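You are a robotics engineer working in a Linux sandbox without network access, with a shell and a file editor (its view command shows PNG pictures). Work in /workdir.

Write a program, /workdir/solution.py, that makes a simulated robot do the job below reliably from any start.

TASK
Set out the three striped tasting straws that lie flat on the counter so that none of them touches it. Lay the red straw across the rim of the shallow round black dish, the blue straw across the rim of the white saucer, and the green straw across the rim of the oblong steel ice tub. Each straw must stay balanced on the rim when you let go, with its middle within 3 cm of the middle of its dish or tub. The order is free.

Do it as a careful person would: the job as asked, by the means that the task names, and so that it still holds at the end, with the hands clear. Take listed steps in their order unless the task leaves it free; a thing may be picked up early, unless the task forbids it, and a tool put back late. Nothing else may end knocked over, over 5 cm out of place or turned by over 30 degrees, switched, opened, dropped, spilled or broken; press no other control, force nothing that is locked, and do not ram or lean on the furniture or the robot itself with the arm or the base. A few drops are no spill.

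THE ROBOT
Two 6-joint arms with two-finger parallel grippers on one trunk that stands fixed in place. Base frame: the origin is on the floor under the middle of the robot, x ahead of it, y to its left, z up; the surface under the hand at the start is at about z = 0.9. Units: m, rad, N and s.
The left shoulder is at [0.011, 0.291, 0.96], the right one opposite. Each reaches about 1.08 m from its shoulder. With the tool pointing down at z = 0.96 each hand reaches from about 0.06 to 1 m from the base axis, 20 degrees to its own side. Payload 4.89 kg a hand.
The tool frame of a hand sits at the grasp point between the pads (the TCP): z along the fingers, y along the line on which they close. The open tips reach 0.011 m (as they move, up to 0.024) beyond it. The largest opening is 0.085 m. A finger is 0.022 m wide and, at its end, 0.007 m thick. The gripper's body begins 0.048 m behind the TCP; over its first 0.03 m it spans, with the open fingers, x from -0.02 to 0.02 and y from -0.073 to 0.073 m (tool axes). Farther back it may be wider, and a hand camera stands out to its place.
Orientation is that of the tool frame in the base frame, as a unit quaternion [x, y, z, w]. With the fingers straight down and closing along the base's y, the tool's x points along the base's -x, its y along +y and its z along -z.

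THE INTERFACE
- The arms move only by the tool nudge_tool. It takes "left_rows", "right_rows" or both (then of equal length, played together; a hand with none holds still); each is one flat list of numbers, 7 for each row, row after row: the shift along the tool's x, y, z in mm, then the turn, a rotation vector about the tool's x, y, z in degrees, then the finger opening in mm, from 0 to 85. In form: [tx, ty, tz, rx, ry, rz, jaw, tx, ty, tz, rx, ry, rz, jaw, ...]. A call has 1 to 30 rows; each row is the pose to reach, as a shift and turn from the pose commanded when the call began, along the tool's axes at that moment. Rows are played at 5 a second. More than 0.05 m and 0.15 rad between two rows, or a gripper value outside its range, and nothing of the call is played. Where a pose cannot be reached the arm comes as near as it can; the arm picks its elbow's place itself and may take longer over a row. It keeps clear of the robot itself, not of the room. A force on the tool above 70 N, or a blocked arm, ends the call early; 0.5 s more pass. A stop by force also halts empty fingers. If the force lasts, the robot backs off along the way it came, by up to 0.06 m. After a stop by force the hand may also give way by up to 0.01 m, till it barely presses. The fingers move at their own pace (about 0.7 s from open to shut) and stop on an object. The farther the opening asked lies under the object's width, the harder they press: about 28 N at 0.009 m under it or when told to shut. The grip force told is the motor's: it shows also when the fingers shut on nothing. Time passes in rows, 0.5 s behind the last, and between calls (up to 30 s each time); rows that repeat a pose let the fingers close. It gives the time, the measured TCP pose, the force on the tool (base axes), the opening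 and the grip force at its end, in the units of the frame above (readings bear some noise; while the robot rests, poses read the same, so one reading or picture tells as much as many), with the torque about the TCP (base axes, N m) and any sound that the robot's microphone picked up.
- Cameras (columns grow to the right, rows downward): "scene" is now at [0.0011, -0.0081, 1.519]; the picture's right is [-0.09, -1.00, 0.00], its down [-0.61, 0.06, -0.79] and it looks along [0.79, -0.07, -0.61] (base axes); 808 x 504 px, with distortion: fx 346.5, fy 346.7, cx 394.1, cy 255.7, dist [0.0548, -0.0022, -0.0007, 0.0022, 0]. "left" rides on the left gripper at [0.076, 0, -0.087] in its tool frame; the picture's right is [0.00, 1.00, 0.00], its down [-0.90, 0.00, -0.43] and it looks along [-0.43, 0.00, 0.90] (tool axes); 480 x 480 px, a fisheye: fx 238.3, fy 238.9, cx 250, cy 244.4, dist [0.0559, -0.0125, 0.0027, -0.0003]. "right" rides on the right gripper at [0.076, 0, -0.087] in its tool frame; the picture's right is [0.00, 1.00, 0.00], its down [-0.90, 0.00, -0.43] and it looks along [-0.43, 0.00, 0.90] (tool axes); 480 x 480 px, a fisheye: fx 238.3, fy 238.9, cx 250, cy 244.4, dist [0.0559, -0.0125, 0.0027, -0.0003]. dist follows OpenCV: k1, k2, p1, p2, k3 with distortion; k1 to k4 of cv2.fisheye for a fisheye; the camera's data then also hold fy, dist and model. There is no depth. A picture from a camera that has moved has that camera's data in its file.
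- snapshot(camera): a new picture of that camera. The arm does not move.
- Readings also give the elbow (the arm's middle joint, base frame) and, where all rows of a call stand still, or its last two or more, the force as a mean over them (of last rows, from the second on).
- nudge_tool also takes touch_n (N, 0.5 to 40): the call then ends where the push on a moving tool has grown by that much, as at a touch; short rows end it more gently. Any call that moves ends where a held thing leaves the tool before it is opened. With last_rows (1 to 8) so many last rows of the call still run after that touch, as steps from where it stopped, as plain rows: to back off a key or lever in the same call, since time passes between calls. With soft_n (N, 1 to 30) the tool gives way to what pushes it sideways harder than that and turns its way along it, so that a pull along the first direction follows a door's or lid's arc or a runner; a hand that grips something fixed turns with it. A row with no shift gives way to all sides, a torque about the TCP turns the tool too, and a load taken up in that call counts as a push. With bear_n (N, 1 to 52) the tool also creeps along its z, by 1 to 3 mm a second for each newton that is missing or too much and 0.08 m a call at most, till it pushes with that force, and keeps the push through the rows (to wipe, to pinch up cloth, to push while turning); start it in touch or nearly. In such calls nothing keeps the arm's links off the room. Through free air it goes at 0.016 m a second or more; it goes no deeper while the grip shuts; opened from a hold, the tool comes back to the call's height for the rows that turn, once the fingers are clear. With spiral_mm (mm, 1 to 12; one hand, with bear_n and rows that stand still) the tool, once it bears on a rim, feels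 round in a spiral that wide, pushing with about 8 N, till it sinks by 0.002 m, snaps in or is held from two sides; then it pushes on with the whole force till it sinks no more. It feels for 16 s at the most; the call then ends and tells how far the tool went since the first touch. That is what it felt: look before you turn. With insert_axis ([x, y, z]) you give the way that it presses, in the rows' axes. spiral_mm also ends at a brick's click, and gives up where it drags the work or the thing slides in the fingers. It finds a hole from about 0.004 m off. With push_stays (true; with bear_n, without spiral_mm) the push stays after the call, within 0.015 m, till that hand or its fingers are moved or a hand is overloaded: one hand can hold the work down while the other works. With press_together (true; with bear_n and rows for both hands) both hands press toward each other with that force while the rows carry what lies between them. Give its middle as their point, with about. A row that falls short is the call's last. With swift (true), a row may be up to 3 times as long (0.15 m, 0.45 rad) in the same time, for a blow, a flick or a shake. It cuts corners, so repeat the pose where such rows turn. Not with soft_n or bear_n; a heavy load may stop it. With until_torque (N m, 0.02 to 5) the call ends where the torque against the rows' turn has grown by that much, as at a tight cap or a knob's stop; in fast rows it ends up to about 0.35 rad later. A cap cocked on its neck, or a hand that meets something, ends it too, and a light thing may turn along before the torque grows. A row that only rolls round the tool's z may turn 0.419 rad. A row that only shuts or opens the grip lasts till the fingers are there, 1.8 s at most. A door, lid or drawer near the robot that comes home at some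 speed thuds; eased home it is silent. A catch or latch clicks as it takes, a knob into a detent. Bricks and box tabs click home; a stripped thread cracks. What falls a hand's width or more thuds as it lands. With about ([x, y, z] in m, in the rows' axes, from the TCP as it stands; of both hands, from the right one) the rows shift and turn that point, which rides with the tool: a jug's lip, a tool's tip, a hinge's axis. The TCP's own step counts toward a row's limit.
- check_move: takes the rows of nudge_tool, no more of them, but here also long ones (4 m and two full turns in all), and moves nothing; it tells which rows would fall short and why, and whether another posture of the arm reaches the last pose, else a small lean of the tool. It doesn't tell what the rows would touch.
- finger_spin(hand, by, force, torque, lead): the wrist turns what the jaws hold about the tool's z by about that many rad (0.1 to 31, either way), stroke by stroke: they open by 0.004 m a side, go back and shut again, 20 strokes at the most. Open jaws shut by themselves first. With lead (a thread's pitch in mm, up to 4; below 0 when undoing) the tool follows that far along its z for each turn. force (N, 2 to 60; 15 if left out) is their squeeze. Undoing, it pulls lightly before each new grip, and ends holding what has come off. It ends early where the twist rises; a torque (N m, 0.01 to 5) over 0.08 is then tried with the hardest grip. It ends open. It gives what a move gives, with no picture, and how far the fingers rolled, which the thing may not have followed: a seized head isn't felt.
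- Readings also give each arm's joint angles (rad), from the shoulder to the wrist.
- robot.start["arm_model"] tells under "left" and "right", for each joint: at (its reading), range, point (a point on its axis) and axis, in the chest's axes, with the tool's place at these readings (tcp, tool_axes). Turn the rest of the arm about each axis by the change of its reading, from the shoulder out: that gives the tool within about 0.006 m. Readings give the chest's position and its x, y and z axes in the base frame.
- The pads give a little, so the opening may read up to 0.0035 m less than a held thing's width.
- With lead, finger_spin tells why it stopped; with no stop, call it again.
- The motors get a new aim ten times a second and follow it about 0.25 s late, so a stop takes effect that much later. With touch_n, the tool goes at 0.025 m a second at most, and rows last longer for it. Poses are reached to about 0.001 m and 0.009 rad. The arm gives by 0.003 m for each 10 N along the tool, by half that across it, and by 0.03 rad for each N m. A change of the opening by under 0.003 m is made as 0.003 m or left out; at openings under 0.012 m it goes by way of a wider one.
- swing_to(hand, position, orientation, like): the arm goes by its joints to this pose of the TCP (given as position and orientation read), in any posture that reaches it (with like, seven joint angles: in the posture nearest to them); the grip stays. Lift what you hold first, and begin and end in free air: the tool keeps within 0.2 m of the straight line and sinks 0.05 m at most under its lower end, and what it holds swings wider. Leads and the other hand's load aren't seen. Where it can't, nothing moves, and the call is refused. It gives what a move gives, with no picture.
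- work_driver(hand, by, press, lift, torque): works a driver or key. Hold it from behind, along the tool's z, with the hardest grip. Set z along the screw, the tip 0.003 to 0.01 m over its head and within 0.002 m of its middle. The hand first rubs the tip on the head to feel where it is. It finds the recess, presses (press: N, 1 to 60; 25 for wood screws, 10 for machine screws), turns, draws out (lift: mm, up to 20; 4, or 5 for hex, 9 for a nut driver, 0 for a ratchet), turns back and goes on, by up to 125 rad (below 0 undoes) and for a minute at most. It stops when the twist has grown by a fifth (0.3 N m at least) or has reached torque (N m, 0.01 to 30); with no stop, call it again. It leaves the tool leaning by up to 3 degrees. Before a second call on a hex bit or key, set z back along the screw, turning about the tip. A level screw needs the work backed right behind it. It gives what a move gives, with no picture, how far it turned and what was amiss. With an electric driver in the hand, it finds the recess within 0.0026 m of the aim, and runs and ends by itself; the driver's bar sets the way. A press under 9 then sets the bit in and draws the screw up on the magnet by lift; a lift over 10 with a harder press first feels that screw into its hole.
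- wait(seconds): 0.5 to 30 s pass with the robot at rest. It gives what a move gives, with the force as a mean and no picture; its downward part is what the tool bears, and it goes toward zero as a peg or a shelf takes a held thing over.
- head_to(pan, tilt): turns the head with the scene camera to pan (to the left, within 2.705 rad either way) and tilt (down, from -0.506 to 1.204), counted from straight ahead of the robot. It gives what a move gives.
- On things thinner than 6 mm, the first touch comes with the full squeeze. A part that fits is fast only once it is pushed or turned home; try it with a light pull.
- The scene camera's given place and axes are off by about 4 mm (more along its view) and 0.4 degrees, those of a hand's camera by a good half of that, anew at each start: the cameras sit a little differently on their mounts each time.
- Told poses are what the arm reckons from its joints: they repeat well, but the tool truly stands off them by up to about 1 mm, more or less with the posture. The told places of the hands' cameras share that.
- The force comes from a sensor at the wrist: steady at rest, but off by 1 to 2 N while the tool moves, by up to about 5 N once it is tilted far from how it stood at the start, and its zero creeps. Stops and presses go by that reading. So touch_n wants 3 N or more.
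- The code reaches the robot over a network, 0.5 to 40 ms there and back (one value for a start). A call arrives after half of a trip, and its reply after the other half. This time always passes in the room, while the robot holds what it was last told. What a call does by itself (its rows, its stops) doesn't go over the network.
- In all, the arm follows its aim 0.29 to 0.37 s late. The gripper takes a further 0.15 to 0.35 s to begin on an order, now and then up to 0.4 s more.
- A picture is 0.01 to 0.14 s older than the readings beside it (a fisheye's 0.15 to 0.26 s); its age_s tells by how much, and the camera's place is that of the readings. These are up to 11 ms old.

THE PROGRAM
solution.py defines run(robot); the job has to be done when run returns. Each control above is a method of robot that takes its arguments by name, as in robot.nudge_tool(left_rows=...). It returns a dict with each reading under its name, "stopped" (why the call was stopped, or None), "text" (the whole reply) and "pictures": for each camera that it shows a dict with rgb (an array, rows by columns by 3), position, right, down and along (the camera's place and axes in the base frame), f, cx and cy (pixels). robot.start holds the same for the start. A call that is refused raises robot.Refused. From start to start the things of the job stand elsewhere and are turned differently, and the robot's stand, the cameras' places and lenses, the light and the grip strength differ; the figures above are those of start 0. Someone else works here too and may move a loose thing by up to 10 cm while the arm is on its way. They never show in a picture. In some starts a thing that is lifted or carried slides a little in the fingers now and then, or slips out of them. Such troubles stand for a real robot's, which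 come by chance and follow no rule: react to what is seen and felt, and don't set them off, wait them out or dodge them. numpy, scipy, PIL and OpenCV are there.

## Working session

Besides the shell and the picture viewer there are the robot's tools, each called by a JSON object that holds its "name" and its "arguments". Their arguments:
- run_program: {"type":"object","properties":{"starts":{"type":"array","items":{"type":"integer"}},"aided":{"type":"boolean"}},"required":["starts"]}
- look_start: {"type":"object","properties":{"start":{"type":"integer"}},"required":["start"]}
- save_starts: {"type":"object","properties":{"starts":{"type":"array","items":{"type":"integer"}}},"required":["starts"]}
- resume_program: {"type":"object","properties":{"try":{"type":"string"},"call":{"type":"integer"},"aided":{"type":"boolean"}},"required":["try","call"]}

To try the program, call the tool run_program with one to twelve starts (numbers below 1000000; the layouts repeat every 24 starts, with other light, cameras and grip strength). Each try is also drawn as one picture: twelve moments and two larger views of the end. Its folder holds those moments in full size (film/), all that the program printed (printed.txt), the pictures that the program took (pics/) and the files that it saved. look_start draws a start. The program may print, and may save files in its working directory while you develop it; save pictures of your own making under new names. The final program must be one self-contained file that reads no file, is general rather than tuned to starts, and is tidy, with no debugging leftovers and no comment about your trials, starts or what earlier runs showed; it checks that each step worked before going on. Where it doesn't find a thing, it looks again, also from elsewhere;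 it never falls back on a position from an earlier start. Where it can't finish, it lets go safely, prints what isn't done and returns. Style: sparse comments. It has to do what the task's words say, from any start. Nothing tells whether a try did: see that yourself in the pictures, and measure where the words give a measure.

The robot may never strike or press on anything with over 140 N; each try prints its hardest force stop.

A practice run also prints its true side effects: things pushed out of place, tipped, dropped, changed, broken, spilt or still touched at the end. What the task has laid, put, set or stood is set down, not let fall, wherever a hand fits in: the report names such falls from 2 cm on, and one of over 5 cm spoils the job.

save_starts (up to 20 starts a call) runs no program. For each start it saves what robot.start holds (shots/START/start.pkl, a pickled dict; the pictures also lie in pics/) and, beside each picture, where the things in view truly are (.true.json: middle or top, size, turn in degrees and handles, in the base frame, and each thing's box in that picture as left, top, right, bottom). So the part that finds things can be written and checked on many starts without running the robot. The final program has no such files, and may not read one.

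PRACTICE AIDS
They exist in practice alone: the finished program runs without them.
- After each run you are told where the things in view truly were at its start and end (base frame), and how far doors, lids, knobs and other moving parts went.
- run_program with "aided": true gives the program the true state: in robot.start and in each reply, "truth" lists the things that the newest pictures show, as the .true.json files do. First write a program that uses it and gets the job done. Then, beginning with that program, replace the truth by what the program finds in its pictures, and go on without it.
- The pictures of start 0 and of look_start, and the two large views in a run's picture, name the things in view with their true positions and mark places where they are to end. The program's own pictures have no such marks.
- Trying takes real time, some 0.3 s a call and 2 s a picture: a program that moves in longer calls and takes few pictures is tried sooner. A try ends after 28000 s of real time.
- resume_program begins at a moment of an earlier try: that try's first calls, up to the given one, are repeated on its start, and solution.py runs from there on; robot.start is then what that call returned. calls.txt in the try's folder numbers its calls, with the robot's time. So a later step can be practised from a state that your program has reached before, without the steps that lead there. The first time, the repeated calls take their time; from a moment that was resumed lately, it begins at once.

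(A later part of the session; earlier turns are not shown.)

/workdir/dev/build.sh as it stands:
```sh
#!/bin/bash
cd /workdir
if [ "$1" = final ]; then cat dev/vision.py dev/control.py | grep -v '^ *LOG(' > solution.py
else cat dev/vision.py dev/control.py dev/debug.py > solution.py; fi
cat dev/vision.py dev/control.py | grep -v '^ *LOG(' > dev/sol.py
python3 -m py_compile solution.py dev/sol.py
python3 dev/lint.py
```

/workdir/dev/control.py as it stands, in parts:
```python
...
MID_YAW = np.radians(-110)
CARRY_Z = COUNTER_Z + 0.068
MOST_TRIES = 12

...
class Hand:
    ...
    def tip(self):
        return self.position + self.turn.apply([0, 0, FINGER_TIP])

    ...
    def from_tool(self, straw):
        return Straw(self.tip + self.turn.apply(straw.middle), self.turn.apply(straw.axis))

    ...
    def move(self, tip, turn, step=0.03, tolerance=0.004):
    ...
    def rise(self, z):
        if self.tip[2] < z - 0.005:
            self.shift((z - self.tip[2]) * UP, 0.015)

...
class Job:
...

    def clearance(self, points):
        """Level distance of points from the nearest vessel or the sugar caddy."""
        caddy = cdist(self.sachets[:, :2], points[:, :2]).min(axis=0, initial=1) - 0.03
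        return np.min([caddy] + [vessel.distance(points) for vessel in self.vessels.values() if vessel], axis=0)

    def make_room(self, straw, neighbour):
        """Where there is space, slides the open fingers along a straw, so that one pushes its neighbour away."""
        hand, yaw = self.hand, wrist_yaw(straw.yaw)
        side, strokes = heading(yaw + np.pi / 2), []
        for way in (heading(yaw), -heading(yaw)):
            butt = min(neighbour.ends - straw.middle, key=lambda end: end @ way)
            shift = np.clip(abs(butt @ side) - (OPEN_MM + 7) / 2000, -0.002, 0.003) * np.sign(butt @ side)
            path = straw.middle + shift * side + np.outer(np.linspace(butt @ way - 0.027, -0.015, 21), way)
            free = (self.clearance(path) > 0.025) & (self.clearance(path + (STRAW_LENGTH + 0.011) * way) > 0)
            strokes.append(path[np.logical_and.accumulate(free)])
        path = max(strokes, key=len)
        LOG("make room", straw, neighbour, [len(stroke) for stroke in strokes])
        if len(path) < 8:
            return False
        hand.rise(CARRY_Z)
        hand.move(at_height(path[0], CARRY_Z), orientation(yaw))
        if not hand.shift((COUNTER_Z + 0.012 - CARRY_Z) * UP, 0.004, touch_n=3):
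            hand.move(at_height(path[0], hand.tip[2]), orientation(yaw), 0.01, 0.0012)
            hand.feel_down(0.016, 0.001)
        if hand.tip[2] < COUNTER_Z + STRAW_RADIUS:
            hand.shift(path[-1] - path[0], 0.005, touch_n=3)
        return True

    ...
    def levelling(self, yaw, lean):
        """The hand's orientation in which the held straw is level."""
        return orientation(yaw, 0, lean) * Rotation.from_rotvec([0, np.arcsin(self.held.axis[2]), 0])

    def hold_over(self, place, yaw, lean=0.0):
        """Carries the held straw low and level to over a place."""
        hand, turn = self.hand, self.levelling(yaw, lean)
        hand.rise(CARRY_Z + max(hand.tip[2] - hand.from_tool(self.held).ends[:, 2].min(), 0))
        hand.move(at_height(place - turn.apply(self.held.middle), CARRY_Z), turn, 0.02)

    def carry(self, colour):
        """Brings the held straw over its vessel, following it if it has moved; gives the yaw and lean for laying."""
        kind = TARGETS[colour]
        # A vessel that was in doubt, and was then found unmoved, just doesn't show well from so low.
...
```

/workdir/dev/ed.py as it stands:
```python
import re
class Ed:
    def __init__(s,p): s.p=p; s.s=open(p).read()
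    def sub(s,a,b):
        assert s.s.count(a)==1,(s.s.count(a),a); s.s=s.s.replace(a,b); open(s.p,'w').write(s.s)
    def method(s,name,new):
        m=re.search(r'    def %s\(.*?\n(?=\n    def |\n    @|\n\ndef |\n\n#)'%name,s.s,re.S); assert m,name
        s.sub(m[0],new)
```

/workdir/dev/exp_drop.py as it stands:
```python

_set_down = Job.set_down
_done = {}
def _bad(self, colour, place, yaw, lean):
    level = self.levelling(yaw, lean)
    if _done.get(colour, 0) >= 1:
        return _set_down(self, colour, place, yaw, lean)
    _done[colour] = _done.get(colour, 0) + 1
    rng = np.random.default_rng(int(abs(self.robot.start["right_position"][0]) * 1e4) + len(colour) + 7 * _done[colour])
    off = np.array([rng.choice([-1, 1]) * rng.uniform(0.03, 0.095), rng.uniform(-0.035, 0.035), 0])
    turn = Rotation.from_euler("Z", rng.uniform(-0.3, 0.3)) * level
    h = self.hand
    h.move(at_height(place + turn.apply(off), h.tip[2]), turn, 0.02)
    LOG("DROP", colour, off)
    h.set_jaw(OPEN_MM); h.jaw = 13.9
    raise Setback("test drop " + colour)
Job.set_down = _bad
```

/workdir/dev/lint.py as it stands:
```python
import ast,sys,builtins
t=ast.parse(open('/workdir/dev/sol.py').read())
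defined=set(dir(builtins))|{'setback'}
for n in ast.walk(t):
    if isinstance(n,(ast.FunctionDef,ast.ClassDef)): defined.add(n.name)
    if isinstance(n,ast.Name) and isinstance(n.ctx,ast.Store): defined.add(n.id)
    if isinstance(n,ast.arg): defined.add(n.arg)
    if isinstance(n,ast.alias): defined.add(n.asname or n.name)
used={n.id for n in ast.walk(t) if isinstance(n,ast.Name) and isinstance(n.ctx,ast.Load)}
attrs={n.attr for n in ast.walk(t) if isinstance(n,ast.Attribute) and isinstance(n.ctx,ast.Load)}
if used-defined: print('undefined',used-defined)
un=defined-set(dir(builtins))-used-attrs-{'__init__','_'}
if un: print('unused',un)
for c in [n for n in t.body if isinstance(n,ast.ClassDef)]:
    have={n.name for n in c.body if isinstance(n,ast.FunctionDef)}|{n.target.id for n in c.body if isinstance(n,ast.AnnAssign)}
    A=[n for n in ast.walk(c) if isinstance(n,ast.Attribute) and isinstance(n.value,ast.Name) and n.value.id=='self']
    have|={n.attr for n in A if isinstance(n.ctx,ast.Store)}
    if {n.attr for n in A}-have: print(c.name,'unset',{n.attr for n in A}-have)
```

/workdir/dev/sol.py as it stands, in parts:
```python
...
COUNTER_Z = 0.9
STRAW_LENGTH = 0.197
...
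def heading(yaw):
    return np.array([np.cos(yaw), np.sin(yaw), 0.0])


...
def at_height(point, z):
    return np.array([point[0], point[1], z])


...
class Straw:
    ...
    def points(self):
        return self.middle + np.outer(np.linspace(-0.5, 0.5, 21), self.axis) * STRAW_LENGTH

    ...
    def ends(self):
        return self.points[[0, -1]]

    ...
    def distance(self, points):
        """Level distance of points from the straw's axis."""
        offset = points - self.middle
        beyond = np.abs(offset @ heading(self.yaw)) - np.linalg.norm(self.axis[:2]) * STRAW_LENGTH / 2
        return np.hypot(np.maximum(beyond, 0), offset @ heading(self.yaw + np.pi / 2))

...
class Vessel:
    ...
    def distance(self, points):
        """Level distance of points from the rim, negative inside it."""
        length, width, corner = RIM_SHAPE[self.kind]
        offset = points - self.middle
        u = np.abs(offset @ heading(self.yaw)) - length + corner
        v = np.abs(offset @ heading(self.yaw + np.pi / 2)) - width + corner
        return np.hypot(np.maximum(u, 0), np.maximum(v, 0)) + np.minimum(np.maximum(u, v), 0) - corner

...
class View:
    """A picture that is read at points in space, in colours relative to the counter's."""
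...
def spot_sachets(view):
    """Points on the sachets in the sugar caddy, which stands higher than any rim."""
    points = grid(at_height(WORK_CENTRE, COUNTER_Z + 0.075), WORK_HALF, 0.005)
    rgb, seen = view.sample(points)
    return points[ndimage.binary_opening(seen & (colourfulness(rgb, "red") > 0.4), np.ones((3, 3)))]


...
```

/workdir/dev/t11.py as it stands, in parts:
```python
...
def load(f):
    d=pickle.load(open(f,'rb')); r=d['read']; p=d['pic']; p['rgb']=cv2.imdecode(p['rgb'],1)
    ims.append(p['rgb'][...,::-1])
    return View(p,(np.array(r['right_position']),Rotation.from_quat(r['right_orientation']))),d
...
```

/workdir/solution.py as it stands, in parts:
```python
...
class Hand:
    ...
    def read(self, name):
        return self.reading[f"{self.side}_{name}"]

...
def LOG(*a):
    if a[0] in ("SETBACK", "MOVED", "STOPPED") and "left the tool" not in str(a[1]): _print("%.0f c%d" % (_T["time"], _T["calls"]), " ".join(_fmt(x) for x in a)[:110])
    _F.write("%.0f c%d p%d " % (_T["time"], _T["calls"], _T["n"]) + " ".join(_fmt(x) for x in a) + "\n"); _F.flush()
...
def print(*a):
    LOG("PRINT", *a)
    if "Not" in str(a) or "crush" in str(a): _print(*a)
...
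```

{"name": "run_program", "arguments": {"starts": [12,18,19], "aided": true}}

```text
start 12: the program ran to its end; ended at 387 s after 295 calls; force stops 0; side effects: none; picture: runs/028_start12/film.png
truly, at the start (base frame, m): paper straw middle [0.547, -0.08, 0.903], turned -90.0 degrees; rimming dish middle [0.921, -0.182, 0.913], turned -99.0 degrees; paper straw middle [0.51, -0.126, 0.903], turned -90.0 degrees; saucer middle [0.716, -0.301, 0.91], turned 159.0 degrees; paper straw middle [0.721, -0.024, 0.903], turned -90.0 degrees; ice tub middle [0.555, 0.104, 0.925], turned -146.0 degrees; ice cube middle [0.544, 0.121, 0.917], turned -136.0 degrees; ice cube middle [0.566, 0.087, 0.917], turned -143.0 degrees; ice cube middle [0.507, 0.096, 0.917], turned -160.0 degrees; ice cube middle [0.58, 0.145, 0.917], turned -146.0 degrees; ice cube middle [0.53, 0.063, 0.917], turned -158.0 degrees; ice cube middle [0.603, 0.112, 0.917], turned -138.0 degrees; sugar sachet middle [0.72, 0.165, 0.939]; sweetener sachet middle [0.728, 0.165, 0.94]; sugar sachet middle [0.719, 0.212, 0.936]; sugar sachet middle [0.727, 0.212, 0.936]
truly, at the end (base frame, m): paper straw middle [0.923, -0.182, 0.929], turned -90.0 degrees; rimming dish middle [0.921, -0.182, 0.913], turned -99.0 degrees; paper straw middle [0.715, -0.31, 0.923], turned -90.0 degrees; saucer middle [0.716, -0.301, 0.91], turned 159.0 degrees; paper straw middle [0.558, 0.101, 0.953], turned -90.0 degrees; ice tub middle [0.555, 0.104, 0.925], turned -146.0 degrees; sponge middle [0.61, -0.5, 0.916]; stemless glass middle [0.566, 0.77, 0.959], turned -43.0 degrees; stemless glass middle [0.638, 0.687, 0.959], turned -168.0 degrees; coaster middle [0.6, -0.68, 0.909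], turned -70.0 degrees; coaster middle [0.6, -0.68, 0.903], turned -90.0 degrees; stemless glass middle [0.642, 0.602, 0.959], turned 67.0 degrees; stemless glass middle [0.65, 0.782, 0.959], turned 4.0 degrees; stemless glass middle [0.64, 0.51, 0.959], turned -58.0 degrees; wine glass middle [0.666, 0.866, 1.015], turned 145.0 degrees; stemless glass middle [0.722, 0.693, 0.959], turned -121.0 degrees
truly, parts that move: top counter drawer slides from 0 (shut) to 400 (open) mm: 0 at the start, 0 to 0 on the way, 0 at the end; kitchen scale tare button slides from 0 (shut) to 2 (open) mm: -0 at the start, -0 to -0 on the way, -0 at the end
76 c53 SETBACK test pair red [-20.  10.   0.]
107 c76 SETBACK another straw had to be pushed aside
233 c171 SETBACK it slipped out of the fingers

start 18: the program ran to its end; ended at 413 s after 278 calls; force stops 0; side effects: none; picture: runs/028_start18/film.png
truly, at the start (base frame, m): paper straw middle [0.462, -0.006, 0.903], turned -90.0 degrees; rimming dish middle [0.705, 0.006, 0.913], turned -83.0 degrees; paper straw middle [0.529, 0.023, 0.903], turned -90.0 degrees; saucer middle [0.601, -0.236, 0.91], turned 16.0 degrees; paper straw middle [0.437, -0.161, 0.903], turned -90.0 degrees; ice tub middle [0.469, 0.247, 0.925], turned -90.0 degrees; ice cube middle [0.489, 0.203, 0.917], turned -103.0 degrees; ice cube middle [0.489, 0.247, 0.917], turned -87.0 degrees; ice cube middle [0.449, 0.203, 0.917], turned -104.0 degrees; sugar sachet middle [0.67, 0.215, 0.939]; ice cube middle [0.449, 0.247, 0.917], turned -80.0 degrees; sweetener sachet middle [0.678, 0.215, 0.94]; ice cube middle [0.489, 0.291, 0.917], turned -82.0 degrees; sugar sachet middle [0.669, 0.262, 0.936]; ice cube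 middle [0.449, 0.291, 0.917], turned -90.0 degrees; sugar sachet middle [0.678, 0.262, 0.936]
truly, at the end (base frame, m): paper straw middle [0.707, 0.005, 0.929], turned -90.0 degrees; rimming dish middle [0.705, 0.006, 0.913], turned -83.0 degrees; paper straw middle [0.601, -0.236, 0.923], turned -90.0 degrees; saucer middle [0.601, -0.236, 0.91], turned 16.0 degrees; paper straw middle [0.47, 0.246, 0.953], turned -90.0 degrees; ice tub middle [0.469, 0.247, 0.925], turned -90.0 degrees; sponge middle [0.56, -0.45, 0.916]; stemless glass middle [0.516, 0.82, 0.959], turned -43.0 degrees; coaster middle [0.55, -0.63, 0.909], turned -70.0 degrees; coaster middle [0.55, -0.63, 0.903], turned -90.0 degrees; stemless glass middle [0.593, 0.651, 0.959], turned 67.0 degrees; stemless glass middle [0.588, 0.737, 0.959], turned -168.0 degrees; stemless glass middle [0.59, 0.56, 0.959], turned -58.0 degrees; stemless glass middle [0.6, 0.832, 0.959], turned 4.0 degrees; kitchen scale tare button middle [0.714, -0.565, 0.919], slid to -0.0 (shut 0.0, open 0.002); highball glass middle [0.56, -0.77, 0.983], turned 161.0 degrees
truly, parts that move: kitchen scale tare button slides from 0 (shut) to 2 (open) mm: -0 at the start, -0 to -0 on the way, -0 at the end; top counter drawer slides from 0 (shut) to 400 (open) mm: 0 at the start, 0 to 0 on the way, 0 at the end
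68 c41 SETBACK test pair red [ 8. 11.  0.]
103 c61 SETBACK another straw had to be pushed aside
245 c151 SETBACK test pair blue [ 2. -9.  0.]

start 19: the program ran to its end; ended at 488 s after 355 calls; force stops 0; side effects: none; picture: runs/028_start19/film.png
truly, at the start (base frame, m): paper straw middle [0.517, -0.167, 0.903], turned -90.0 degrees; rimming dish middle [0.809, 0.003, 0.913], turned 145.0 degrees; paper straw middle [0.487, -0.088, 0.903], turned -90.0 degrees; saucer middle [0.679, -0.25, 0.91], turned 48.0 degrees; paper straw middle [0.555, 0.059, 0.903], turned -90.0 degrees; ice tub middle [0.491, 0.258, 0.925], turned 131.0 degrees; ice cube middle [0.505, 0.212, 0.917], turned 139.0 degrees; ice cube middle [0.535, 0.238, 0.917], turned 131.0 degrees; ice cube middle [0.476, 0.245, 0.917], turned 134.0 degrees; ice cube middle [0.506, 0.271, 0.917], turned 142.0 degrees; sugar sachet middle [0.67, 0.215, 0.939]; sweetener sachet middle [0.678, 0.215, 0.94]; ice cube middle [0.447, 0.278, 0.917], turned 119.0 degrees; ice cube middle [0.477, 0.304, 0.917], turned 117.0 degrees; sugar sachet middle [0.669, 0.262, 0.936]; sugar sachet middle [0.678, 0.262, 0.936]
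truly, at the end (base frame, m): paper straw middle [0.812, 0.009, 0.929], turned -90.0 degrees; rimming dish middle [0.809, 0.003, 0.913], turned 145.0 degrees; paper straw middle [0.68, -0.25, 0.923], turned -88.0 degrees; saucer middle [0.678, -0.25, 0.91], turned 50.0 degrees; paper straw middle [0.495, 0.257, 0.953], turned -105.0 degrees; ice tub middle [0.491, 0.258, 0.925], turned 131.0 degrees; sponge middle [0.56, -0.45, 0.916]; stemless glass middle [0.516, 0.82, 0.959], turned -43.0 degrees; coaster middle [0.55, -0.63, 0.909], turned -70.0 degrees; coaster middle [0.55, -0.63, 0.903], turned -90.0 degrees; stemless glass middle [0.593, 0.651, 0.959], turned 67.0 degrees; stemless glass middle [0.588, 0.737, 0.959], turned -168.0 degrees; stemless glass middle [0.59, 0.56, 0.959], turned -58.0 degrees; stemless glass middle [0.6, 0.832, 0.959], turned 4.0 degrees; kitchen scale tare button middle [0.714, -0.565, 0.919], slid to -0.0 (shut 0.0, open 0.002); highball glass middle [0.56, -0.77, 0.983], turned 161.0 degrees
truly, parts that move: top counter drawer slides from 0 (shut) to 400 (open) mm: 0 at the start, 0 to 0 on the way, 0 at the end; kitchen scale tare button slides from 0 (shut) to 2 (open) mm: -0 at the start, -0 to -0 on the way, -0 at the end
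56 c38 SETBACK it slipped out of the fingers
200 c146 SETBACK test pair blue [13.  9.  0.]
231 c166 SETBACK another straw had to be pushed aside
301 c208 SETBACK the saucer is not where it was seen
```

```bash
cd /workdir; grep -hE "make room|MOVED|follow" runs/028_*/log.txt | cut -c1-170; grep -B3 -A3 "saucer is not where" runs/028_start19/log.txt | head -9 | cut -c1-150; grep -E "held|DONE" runs/028_start12/log.txt | sed -n 4,6p | cut -c1-120; python3 - <<'EOF'
import glob,re
for f in sorted(glob.glob('/workdir/runs/028*/log.txt')):
    print(' '.join(('G' if a=='4' else '')+w+('/%.0f'%float(F) if float(F)>1 else '')+('  ' if a=='4' else '') for a,w,F in re.findall(r'gripped (\d)\S+ \S+ 0\.00(\d+) (\S+)',open(f).read())))
EOF
dev/build.sh; cat dev/exp_drop.py >> solution.py
```

```text
89 c69 p12 make room S[0.712 -0.004 0.9021 y89.6 p0.2 s1.00 e(-0 0 -1)] S[0.720 -0.026 0.9016 y90.0 p-0.6 s1.00 e(-1 -2 -1)] (21 12)
83 c54 p11 make room S[0.426 -0.164 0.9028 y89.8 p-0.2 s1.00 e(0 6 -0)] S[0.437 -0.157 0.9016 y90.2 p-0.1 s1.00 e(-0 4 -1)] (21 21)
215 c159 p24 make room S[0.548 0.046 0.9038 y90.1 p0.0 s1.00 e(-0 1 1)] S[0.555 0.060 0.9027 y89.8 p-0.1 s1.00 e(-0 1 -0)] (0 12)
301 c208 p28 follow saucer None
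301 c208 p28 held S[0.681 -0.251 0.9698 y-90.6 p1.2 s0.59 e(-0 1 2)] [-80.0608  -0.3035  -2.534 ] [1.     0.001  0.0032] 0.0051 4.8000
301 c208 p28 over saucer None [-90.   0.]
301 c208 p28 follow saucer None
301 c208 p28 SETBACK the saucer is not where it was seen
301 c208 p28 PRINT Setback with the blue straw: the saucer is not where it was seen.
321 c218 p29 vessel saucer V[0.680 -0.250 y0 s0.87 e(1 0)]
324 c221 p30 locate blue S[0.548 0.046 0.9027 y89.7 p0.0 s1.00 e(1 2 -0)]
326 c224 p31 locate blue S[0.548 0.045 0.9029 y89.9 p0.3 s1.00 e(1 1 -0)]
184 c140 p19 DONE red
229 c169 p23 held S[0.510 -0.125 0.9707 y-90.8 p-0.2 s1.00 e(-0 1 -0)] [-0.2936  0.1764 -3.066 ] [0.9999 0.0064 0.0111] 
233 c171 p23 STOPPED stopped in row 7 (right hand): the held thing left the tool; the commanded pose is now the measured
63 57/4 61 G53/5   61 61 61 63 57/4 61 G53/5   61 61 61 63 57/3 61 G53/5   61 57 61 G53/5   61 61 61 57 57 61 G53/6  
56/4 60 G52/5   60 60 60 56 56 60 G52/5   60 60 60 60 60 64 52/4 60 G52/6   60 60 56 56 60 G52/5   60 60 60 56 56 60 G52/5  
59/2 59 G51/5   59 59 59 55 55 59 G51/5   59 59 59 59 59 55 59 G51/6   59 59 59 59 59 59 59 59 55 59 G51/5   59 59 59 59 59 62 55/2 59 G51/6   59 59 59 62 55/2 59 G51/6  
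```

{"name": "run_program", "arguments": {"starts": [4,6,11,9], "aided": true}}

```text
start 4: the program ran to its end; ended at 417 s after 336 calls; force stops 0; side effects: none; picture: runs/029_start4/film.png
truly, at the start (base frame, m): paper straw middle [0.548, -0.149, 0.903], turned -90.0 degrees; rimming dish middle [0.798, 0.077, 0.913], turned -66.0 degrees; paper straw middle [0.608, -0.09, 0.903], turned -90.0 degrees; saucer middle [0.75, -0.128, 0.91], turned 107.0 degrees; paper straw middle [0.492, 0.104, 0.903], turned -90.0 degrees; ice tub middle [0.591, 0.223, 0.925], turned -60.0 degrees; ice cube middle [0.552, 0.251, 0.917], turned -61.0 degrees; ice cube middle [0.574, 0.213, 0.917], turned -50.0 degrees; ice cube middle [0.587, 0.271, 0.917], turned -52.0 degrees; ice cube middle [0.608, 0.233, 0.917], turned -57.0 degrees; ice cube middle [0.595, 0.175, 0.917], turned -74.0 degrees; ice cube middle [0.63, 0.195, 0.917], turned -73.0 degrees; sugar sachet middle [0.72, 0.265, 0.939]; sweetener sachet middle [0.728, 0.265, 0.94]; sugar sachet middle [0.719, 0.312, 0.936]; sugar sachet middle [0.727, 0.312, 0.936]
truly, at the end (base frame, m): paper straw middle [0.802, 0.078, 0.929], turned -110.0 degrees; rimming dish middle [0.798, 0.077, 0.913], turned -66.0 degrees; paper straw middle [0.753, -0.129, 0.923], turned -110.0 degrees; saucer middle [0.75, -0.128, 0.91], turned 107.0 degrees; paper straw middle [0.592, 0.22, 0.953], turned -75.0 degrees; ice tub middle [0.591, 0.223, 0.925], turned -61.0 degrees; sponge middle [0.61, -0.4, 0.916]; coaster middle [0.6, -0.58, 0.909], turned -70.0 degrees; coaster middle [0.6, -0.58, 0.903], turned -90.0 degrees; stemless glass middle [0.566, 0.87, 0.959], turned -43.0 degrees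; stemless glass middle [0.642, 0.702, 0.959], turned 67.0 degrees; highball glass middle [0.61, -0.72, 0.983], turned 161.0 degrees; stemless glass middle [0.64, 0.61, 0.959], turned -58.0 degrees; stemless glass middle [0.638, 0.787, 0.959], turned -168.0 degrees; stemless glass middle [0.645, 0.524, 0.959], turned 177.0 degrees; kitchen scale tare button middle [0.764, -0.515, 0.919], slid to -0.0 (shut 0.0, open 0.002)
truly, parts that move: kitchen scale tare button slides from 0 (shut) to 2 (open) mm: -0 at the start, -0 to -0 on the way, -0 at the end; top counter drawer slides from 0 (shut) to 400 (open) mm: 0 at the start, 0 to 0 on the way, 0 at the end
69 c43 SETBACK test drop red
196 c148 SETBACK test drop blue
332 c244 SETBACK test drop green

start 6: the program ran to its end; ended at 478 s after 363 calls; force stops 0; side effects: paper straw was let fall 4 cm into its place; picture: runs/029_start6/film.png
truly, at the start (base frame, m): paper straw middle [0.498, -0.128, 0.903], turned -90.0 degrees; rimming dish middle [0.851, -0.009, 0.913], turned -88.0 degrees; paper straw middle [0.577, -0.131, 0.903], turned -90.0 degrees; saucer middle [0.808, -0.319, 0.91], turned -69.0 degrees; paper straw middle [0.631, -0.118, 0.903], turned -90.0 degrees; ice tub middle [0.58, 0.108, 0.925], turned 71.0 degrees; sponge middle [0.61, -0.5, 0.916]; ice cube middle [0.561, 0.114, 0.917], turned 75.0 degrees; ice cube middle [0.547, 0.073, 0.917], turned 80.0 degrees; ice cube middle [0.575, 0.156, 0.917], turned 59.0 degrees; ice cube middle [0.599, 0.102, 0.917], turned 82.0 degrees; ice cube middle [0.585, 0.06, 0.917], turned 72.0 degrees; kitchen scale tare button middle [0.764, -0.615, 0.919], slid to -0.0 (shut 0.0, open 0.002); ice cube middle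 [0.613, 0.143, 0.917], turned 58.0 degrees; coaster middle [0.6, -0.68, 0.909], turned -70.0 degrees; coaster middle [0.6, -0.68, 0.903], turned -90.0 degrees
truly, at the end (base frame, m): paper straw middle [0.852, -0.01, 0.929], turned -110.0 degrees; rimming dish middle [0.851, -0.009, 0.913], turned -88.0 degrees; paper straw middle [0.812, -0.321, 0.923], turned -110.0 degrees; saucer middle [0.808, -0.319, 0.91], turned -69.0 degrees; paper straw middle [0.579, 0.106, 0.953], turned -50.0 degrees; ice tub middle [0.58, 0.108, 0.925], turned 72.0 degrees; sponge middle [0.61, -0.5, 0.916]; stemless glass middle [0.566, 0.77, 0.959], turned -43.0 degrees; stemless glass middle [0.638, 0.687, 0.959], turned -168.0 degrees; coaster middle [0.6, -0.68, 0.909], turned -70.0 degrees; stemless glass middle [0.642, 0.602, 0.959], turned 67.0 degrees; coaster middle [0.6, -0.68, 0.903], turned -90.0 degrees; stemless glass middle [0.65, 0.782, 0.959], turned 4.0 degrees; stemless glass middle [0.64, 0.51, 0.959], turned -58.0 degrees; wine glass middle [0.666, 0.866, 1.015], turned 145.0 degrees; stemless glass middle [0.722, 0.693, 0.959], turned -121.0 degrees
truly, parts that move: kitchen scale tare button slides from 0 (shut) to 2 (open) mm: -0 at the start, -0 to -0 on the way, -0 at the end; top counter drawer slides from 0 (shut) to 400 (open) mm: 0 at the start, 0 to 0 on the way, 0 at the end
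58 c35 SETBACK test drop red
191 c141 SETBACK it slipped out of the fingers
246 c178 SETBACK test drop blue
373 c263 SETBACK test drop green

start 11: the program ran to its end; ended at 514 s after 395 calls; force stops 0; side effects: none; picture: runs/029_start11/film.png
truly, at the start (base frame, m): paper straw middle [0.484, -0.117, 0.903], turned -90.0 degrees; rimming dish middle [0.831, 0.069, 0.913], turned -163.0 degrees; paper straw middle [0.512, -0.132, 0.903], turned -90.0 degrees; saucer middle [0.757, -0.261, 0.91], turned 134.0 degrees; paper straw middle [0.592, -0.268, 0.903], turned -90.0 degrees; ice tub middle [0.523, 0.143, 0.925], turned 153.0 degrees; sponge middle [0.61, -0.45, 0.916]; ice cube middle [0.475, 0.145, 0.917], turned 141.0 degrees; ice cube middle [0.514, 0.125, 0.917], turned 156.0 degrees; ice cube middle [0.493, 0.181, 0.917], turned 139.0 degrees; ice cube middle [0.532, 0.161, 0.917], turned 163.0 degrees; ice cube middle [0.553, 0.105, 0.917], turned 161.0 degrees; ice cube middle [0.571, 0.141, 0.917], turned 153.0 degrees; kitchen scale tare button middle [0.764, -0.565, 0.919], slid to -0.0 (shut 0.0, open 0.002); coaster middle [0.6, -0.63, 0.909], turned -70.0 degrees; coaster middle [0.6, -0.63, 0.903], turned -90.0 degrees
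truly, at the end (base frame, m): paper straw middle [0.832, 0.073, 0.929], turned -80.0 degrees; rimming dish middle [0.831, 0.069, 0.913], turned -163.0 degrees; paper straw middle [0.756, -0.261, 0.923], turned -110.0 degrees; saucer middle [0.757, -0.261, 0.91], turned 134.0 degrees; paper straw middle [0.522, 0.143, 0.953], turned -110.0 degrees; ice tub middle [0.523, 0.143, 0.925], turned 153.0 degrees; sponge middle [0.61, -0.45, 0.916]; coaster middle [0.6, -0.63, 0.909], turned -70.0 degrees; stemless glass middle [0.566, 0.82, 0.959], turned -43.0 degrees; coaster middle [0.6, -0.63, 0.903], turned -90.0 degrees; stemless glass middle [0.638, 0.737, 0.959], turned -168.0 degrees; stemless glass middle [0.642, 0.652, 0.959], turned 67.0 degrees; stemless glass middle [0.64, 0.56, 0.959], turned -58.0 degrees; stemless glass middle [0.65, 0.832, 0.959], turned 4.0 degrees; highball glass middle [0.61, -0.77, 0.983], turned 161.0 degrees; kitchen scale tare button middle [0.764, -0.565, 0.919], slid to -0.0 (shut 0.0, open 0.002)
truly, parts that move: kitchen scale tare button slides from 0 (shut) to 2 (open) mm: -0 at the start, -0 to -0 on the way, -0 at the end; top counter drawer slides from 0 (shut) to 400 (open) mm: 0 at the start, 0 to 0 on the way, 0 at the end
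52 c36 SETBACK it slipped out of the fingers
105 c78 SETBACK test drop red
223 c182 SETBACK test drop blue
354 c272 SETBACK it slipped out of the fingers
413 c308 SETBACK test drop green

start 9: the program ran to its end; ended at 459 s after 321 calls; force stops 0; side effects: none; picture: runs/029_start9/film.png
truly, at the start (base frame, m): paper straw middle [0.484, -0.156, 0.903], turned -90.0 degrees; rimming dish middle [0.775, -0.099, 0.913], turned 81.0 degrees; paper straw middle [0.556, -0.248, 0.903], turned -90.0 degrees; saucer middle [0.886, -0.316, 0.91], turned -18.0 degrees; paper straw middle [0.574, -0.205, 0.903], turned -90.0 degrees; ice tub middle [0.578, 0.159, 0.925], turned 1.0 degrees; ice cube middle [0.535, 0.138, 0.917], turned 1.0 degrees; ice cube middle [0.578, 0.139, 0.917], turned 12.0 degrees; ice cube middle [0.534, 0.178, 0.917], turned 9.0 degrees; ice cube middle [0.578, 0.179, 0.917], turned 5.0 degrees; ice cube middle [0.622, 0.14, 0.917], turned -13.0 degrees; ice cube middle [0.621, 0.18, 0.917], turned -11.0 degrees; sugar sachet middle [0.72, 0.165, 0.939]; sweetener sachet middle [0.728, 0.165, 0.94]; sugar sachet middle [0.719, 0.212, 0.936]; sugar sachet middle [0.727, 0.212, 0.936]
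truly, at the end (base frame, m): paper straw middle [0.777, -0.102, 0.929], turned -110.0 degrees; rimming dish middle [0.775, -0.099, 0.913], turned 81.0 degrees; paper straw middle [0.885, -0.317, 0.923], turned -110.0 degrees; saucer middle [0.886, -0.316, 0.91], turned -18.0 degrees; paper straw middle [0.579, 0.157, 0.953], turned -110.0 degrees; ice tub middle [0.578, 0.159, 0.925], turned 1.0 degrees; sponge middle [0.61, -0.5, 0.916]; stemless glass middle [0.566, 0.77, 0.959], turned -43.0 degrees; stemless glass middle [0.638, 0.687, 0.959], turned -168.0 degrees; coaster middle [0.6, -0.68, 0.909], turned -70.0 degrees; coaster middle [0.6, -0.68, 0.903], turned -90.0 degrees; stemless glass middle [0.642, 0.602, 0.959], turned 67.0 degrees; stemless glass middle [0.65, 0.782, 0.959], turned 4.0 degrees; stemless glass middle [0.64, 0.51, 0.959], turned -58.0 degrees; stemless glass middle [0.722, 0.693, 0.959], turned -121.0 degrees; kitchen scale tare button middle [0.764, -0.615, 0.919], slid to -0.0 (shut 0.0, open 0.002)
truly, parts that move: kitchen scale tare button slides from 0 (shut) to 2 (open) mm: -0 at the start, -0 to -0 on the way, -0 at the end; top counter drawer slides from 0 (shut) to 400 (open) mm: 0 at the start, 0 to 0 on the way, 0 at the end
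78 c41 SETBACK test drop blue
206 c131 SETBACK test drop red
333 c216 SETBACK test drop green
```

```bash
cd /workdir; grep -E "DROP|locate|touch|gripped 4| rim |held|STOPPED|MOVED" runs/029_start6/log.txt | cut -c1-135 | head -52
```

```text
25 c14 p3 locate red S[0.498 -0.130 0.9029 y89.7 p-0.0 s1.00 e(-0 -2 -0)]
36 c21 p4 touch True [ 0.4981 -0.1278  0.8998] 0.3000 [ 0.498  -0.1283  0.9042]
46 c26 p4 gripped 4.5000 -0.1000 0.0052 6.6000
54 c33 p5 held S[0.856 -0.011 0.9707 y-90.5 p0.3 s1.00 e(-0 0 -0)] [ 0.4689 -0.1329 -3.1011] [ 1.      0.0071 -0.0059] 0.0052 7.2000
56 c34 p5 DROP red [-0.0392  0.0078  0.    ]
66 c52 p7 locate red S[0.848 0.027 0.9216 y93.4 p9.7 s1.00 e(1 -1 -2)]
75 c59 p8 touch False [0.8466 0.0284 0.9184] 0.2000 [0.8467 0.0276 0.9234]
113 c78 p8 gripped 4.5000 0.4000 0.0056 5.5000
118 c85 p9 held S[0.852 -0.009 0.9734 y-110.1 p-0.3 s1.00 e(-1 -0 0)] [-0.7923  0.2175 -5.4778] [1.     0.0073 0.0046] 0.0056 6.6000
122 c88 p10 held S[0.852 -0.010 0.9329 y-110.3 p-0.1 s1.00 e(-0 -0 -0)] [-0.4914  0.1837 -5.429 ] [1.     0.0067 0.0048] 0.0056 6.2000
129 c93 p10 rim 0.0006 2.5000
139 c109 p12 locate red S[0.853 -0.010 0.9272 y70.0 p-0.0 s1.00 e(1 -0 -2)]
144 c115 p14 locate blue S[0.576 -0.133 0.9013 y89.8 p-0.2 s1.00 e(-1 -2 -2)]
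155 c122 p15 touch True [ 0.577  -0.1312  0.8999] 0.3000 [ 0.5767 -0.1317  0.9024]
185 c137 p15 gripped 4.5000 0.3000 0.0052 7.1000
191 c141 p15 STOPPED stopped in row 11 (right hand): the held thing left the tool; the commanded pose is now the measured one (0.7289 -
199 c150 p17 locate blue S[0.694 -0.227 0.9016 y90.2 p-0.3 s1.00 e(-1 -0 -1)]
214 c160 p18 touch True [ 0.695  -0.2268  0.8995] 0.6000 [ 0.695  -0.2268  0.9027]
236 c171 p18 gripped 4.5000 0.4000 0.0052 6.8000
242 c176 p19 held S[0.812 -0.322 0.9701 y-90.5 p0.0 s1.00 e(-0 -0 0)] [-0.1335  0.8562 -3.0084] [ 1.      0.0059 -0.0033] 0.0052 6.4000
244 c177 p19 DROP blue [0.08  0.007 0.   ]
254 c187 p21 locate blue S[0.799 -0.402 0.9215 y86.2 p1.1 s1.00 e(-1 -1 -2)]
263 c193 p22 touch False [ 0.7974 -0.4249  0.9175] 0.5000 [ 0.7975 -0.4253  0.9222]
289 c206 p22 gripped 4.5000 0.3000 0.0052 6.8000
295 c211 p23 held S[0.811 -0.320 0.9717 y-110.4 p-0.1 s1.00 e(-1 0 -0)] [-25.0408   0.2714  -4.1547] [ 1.      0.0034 -0.0063] 0.0052 6
299 c214 p24 held S[0.812 -0.321 0.9271 y-110.5 p0.3 s1.00 e(0 0 0)] [-24.664    0.1109  -4.3966] [ 1.      0.0053 -0.0059] 0.0052 6.60
306 c219 p24 rim -0.0004 1.4000
315 c228 p26 locate blue S[0.812 -0.322 0.9213 y69.6 p-0.0 s1.00 e(-0 -1 -2)]
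322 c234 p28 locate green S[0.631 -0.120 0.9018 y89.6 p-0.2 s1.00 e(-0 -2 -1)]
332 c241 p29 touch True [ 0.6305 -0.1191  0.8995] 0.5000 [ 0.6307 -0.1186  0.903 ]
362 c256 p29 gripped 4.5000 0.4000 0.0052 6.5000
369 c261 p30 held S[0.579 0.106 0.9704 y-95.4 p0.0 s1.00 e(-1 -1 -1)] [-0.2949  0.1221 -2.7772] [ 1.      0.0046 -0.0023] 0.0052 6.5000
371 c262 p30 DROP green [-0.0857  0.019   0.    ]
381 c273 p32 locate green S[0.592 0.216 0.9384 y77.7 p-22.4 s1.00 e(-0 -1 -2)]
383 c279 p33 locate green S[0.593 0.216 0.9364 y77.8 p-21.9 s0.86 e(1 -1 -4)]
385 c285 p34 locate green S[0.592 0.216 0.9369 y77.8 p-22.1 s0.91 e(0 -1 -3)]
396 c298 p35 touch False [0.5933 0.2157 0.9349] 0.3000 [0.5922 0.2163 0.9401]
430 c315 p35 gripped 4.5000 1.2000 0.0056 5.7000
437 c320 p36 held S[0.579 0.105 0.9733 y-50.7 p0.6 s1.00 e(1 -1 -1)] [ 2.0223 -0.365  -5.2398] [ 1.      0.0026 -0.0085] 0.0052 6.1000
440 c323 p37 held S[0.580 0.105 0.9565 y-50.3 p-0.0 s1.00 e(1 -1 -0)] [ 1.9017 -0.452  -5.2475] [ 1.      0.0043 -0.0081] 0.0052 6.5000
447 c328 p37 rim -0.0006 2.4000
457 c337 p39 locate green S[0.581 0.104 0.9544 y129.1 p-1.5 s1.00 e(2 -2 1)]
462 c350 p41 locate red S[0.853 -0.011 0.9272 y70.0 p-0.1 s1.00 e(1 -1 -2)]
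467 c356 p43 locate blue S[0.812 -0.322 0.9210 y69.5 p-0.2 s1.00 e(-0 -1 -2)]
474 c362 p45 locate green S[0.581 0.104 0.9511 y129.6 p-0.1 s1.00 e(2 -2 -2)]
```

```bash
cd /workdir; python3 - <<'EOF'
import sys; sys.path.insert(0,'dev')
from ed import Ed
e=Ed('dev/control.py')
e.sub("CARRY_Z = COUNTER_Z + 0.068\n","OVER_DISH_Z, OVER_TUB_Z = COUNTER_Z + 0.045, COUNTER_Z + 0.066\n")
e.method('clearance','''    def clearance(self, points, vessels):
        """Level distance of points from the sugar caddy and the nearest of some vessels."""
        caddy = cdist(self.sachets[:, :2], points[:, :2]).min(axis=0, initial=1) - 0.03
        return np.min([caddy] + [vessel.distance(points) for vessel in vessels if vessel], axis=0)
''')
e.sub("""            free = (self.clearance(path) > 0.025) & (self.clearance(path + (STRAW_LENGTH + 0.011) * way) > 0)
""","""            free = self.clearance(path, self.vessels.values()) > 0.025
            free &= self.clearance(path + (STRAW_LENGTH + 0.011) * way, self.vessels.values()) > 0
""")
e.method('hold_over','''    def hold_over(self, place, yaw, lean=0.0):
        """Carries the held straw to over a place, level and no higher than the things on its way require."""
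        hand, turn, tub = self.hand, self.levelling(yaw, lean), self.vessels["tub"]
        straw = hand.from_tool(self.held)
        swept = np.linspace(straw.points, Straw(place, heading(yaw)).points).reshape(-1, 3)
        height = OVER_DISH_Z if tub and self.clearance(swept, [tub]).min() > 0.025 else OVER_TUB_Z
        hand.rise(height + max(hand.tip[2] - straw.ends[:, 2].min(), 0))
        hand.move(at_height(place - turn.apply(self.held.middle), height), turn, 0.02)
''')
s=open('dev/control.py').read().replace('CARRY_Z','OVER_TUB_Z'); open('dev/control.py','w').write(s)
EOF
dev/build.sh
cat > dev/t14.py <<'EOF'
import sys,glob,pickle,json,numpy as np
sys.path.insert(0,'dev')
from sol import *
for f in sorted(glob.glob('runs/0*/s001.pkl'),key=lambda f:(int(f.split('start')[1].split('/')[0])%24,f)):
    n=int(f.split('start')[1].split('/')[0])
    if globals().get('last')==n%24: continue
    d=pickle.load(open(f,'rb'))
    if d['cam']!='scene' or not d['truth']: continue
    last=n%24
    p=d['pic']; p['rgb']=cv2.imdecode(p['rgb'],1); S=spot_sachets(View(p))
    T=[t for t in d['truth'] if 'cadd' in t['name'] or 'holder' in t['name']]
    C=np.array([t['centre'] for t in d['truth'] if 'sachet' in t['name']]).reshape(-1,3)
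    print(n,len(S),S.min(0)[:2].round(2) if len(S) else '',S.max(0)[:2].round(2) if len(S) else '','true',C.min(0)[:2] if len(C) else '',[(t['centre'],t['size']) for t in T])
EOF
python3 dev/t14.py
```

```text
0 359 [0.69 0.17] [0.94 0.3 ] true  []
1 342 [0.73 0.2 ] [0.98 0.33] true  []
2 347 [0.68 0.16] [0.93 0.29] true  []
3 297 [0.62 0.25] [0.86 0.37] true  []
4 304 [0.68 0.26] [0.93 0.39] true  []
5 317 [0.68 0.16] [0.93 0.28] true  []
6 286 [0.68 0.16] [0.91 0.28] true  []
7 297 [0.68 0.26] [0.93 0.38] true  []
8 294 [0.64 0.21] [0.87 0.33] true  []
9 352 [0.68 0.16] [0.93 0.28] true  []
10 301 [0.64 0.21] [0.88 0.34] true  []
11 348 [0.69 0.21] [0.94 0.34] true  []
12 321 [0.68 0.16] [0.94 0.28] true  []
13 323 [0.68 0.16] [0.93 0.28] true  []
14 312 [0.68 0.25] [0.92 0.38] true  []
15 341 [0.74 0.22] [0.99 0.34] true  []
16 330 [0.68 0.26] [0.94 0.38] true  []
17 310 [0.68 0.2 ] [0.92 0.32] true  []
18 297 [0.64 0.22] [0.88 0.34] true  []
19 257 [0.63 0.2 ] [0.87 0.32] true  []
```

```bash
cd /workdir; dev/build.sh final; grep -c "LOG" solution.py; awk 'length>120' solution.py; wc -l solution.py; cp solution.py dev/final_v3.py; python3 -c "print([ (20000+1000*i)//24*24+i for i in range(24)])"
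```

```text
0
875 solution.py
[19992, 21001, 21986, 22995, 24004, 24989, 25998, 27007, 27992, 29001, 30010, 30995, 32004, 33013, 33998, 35007, 36016, 37001, 38010, 39019, 40004, 41013, 42022, 43007]
```

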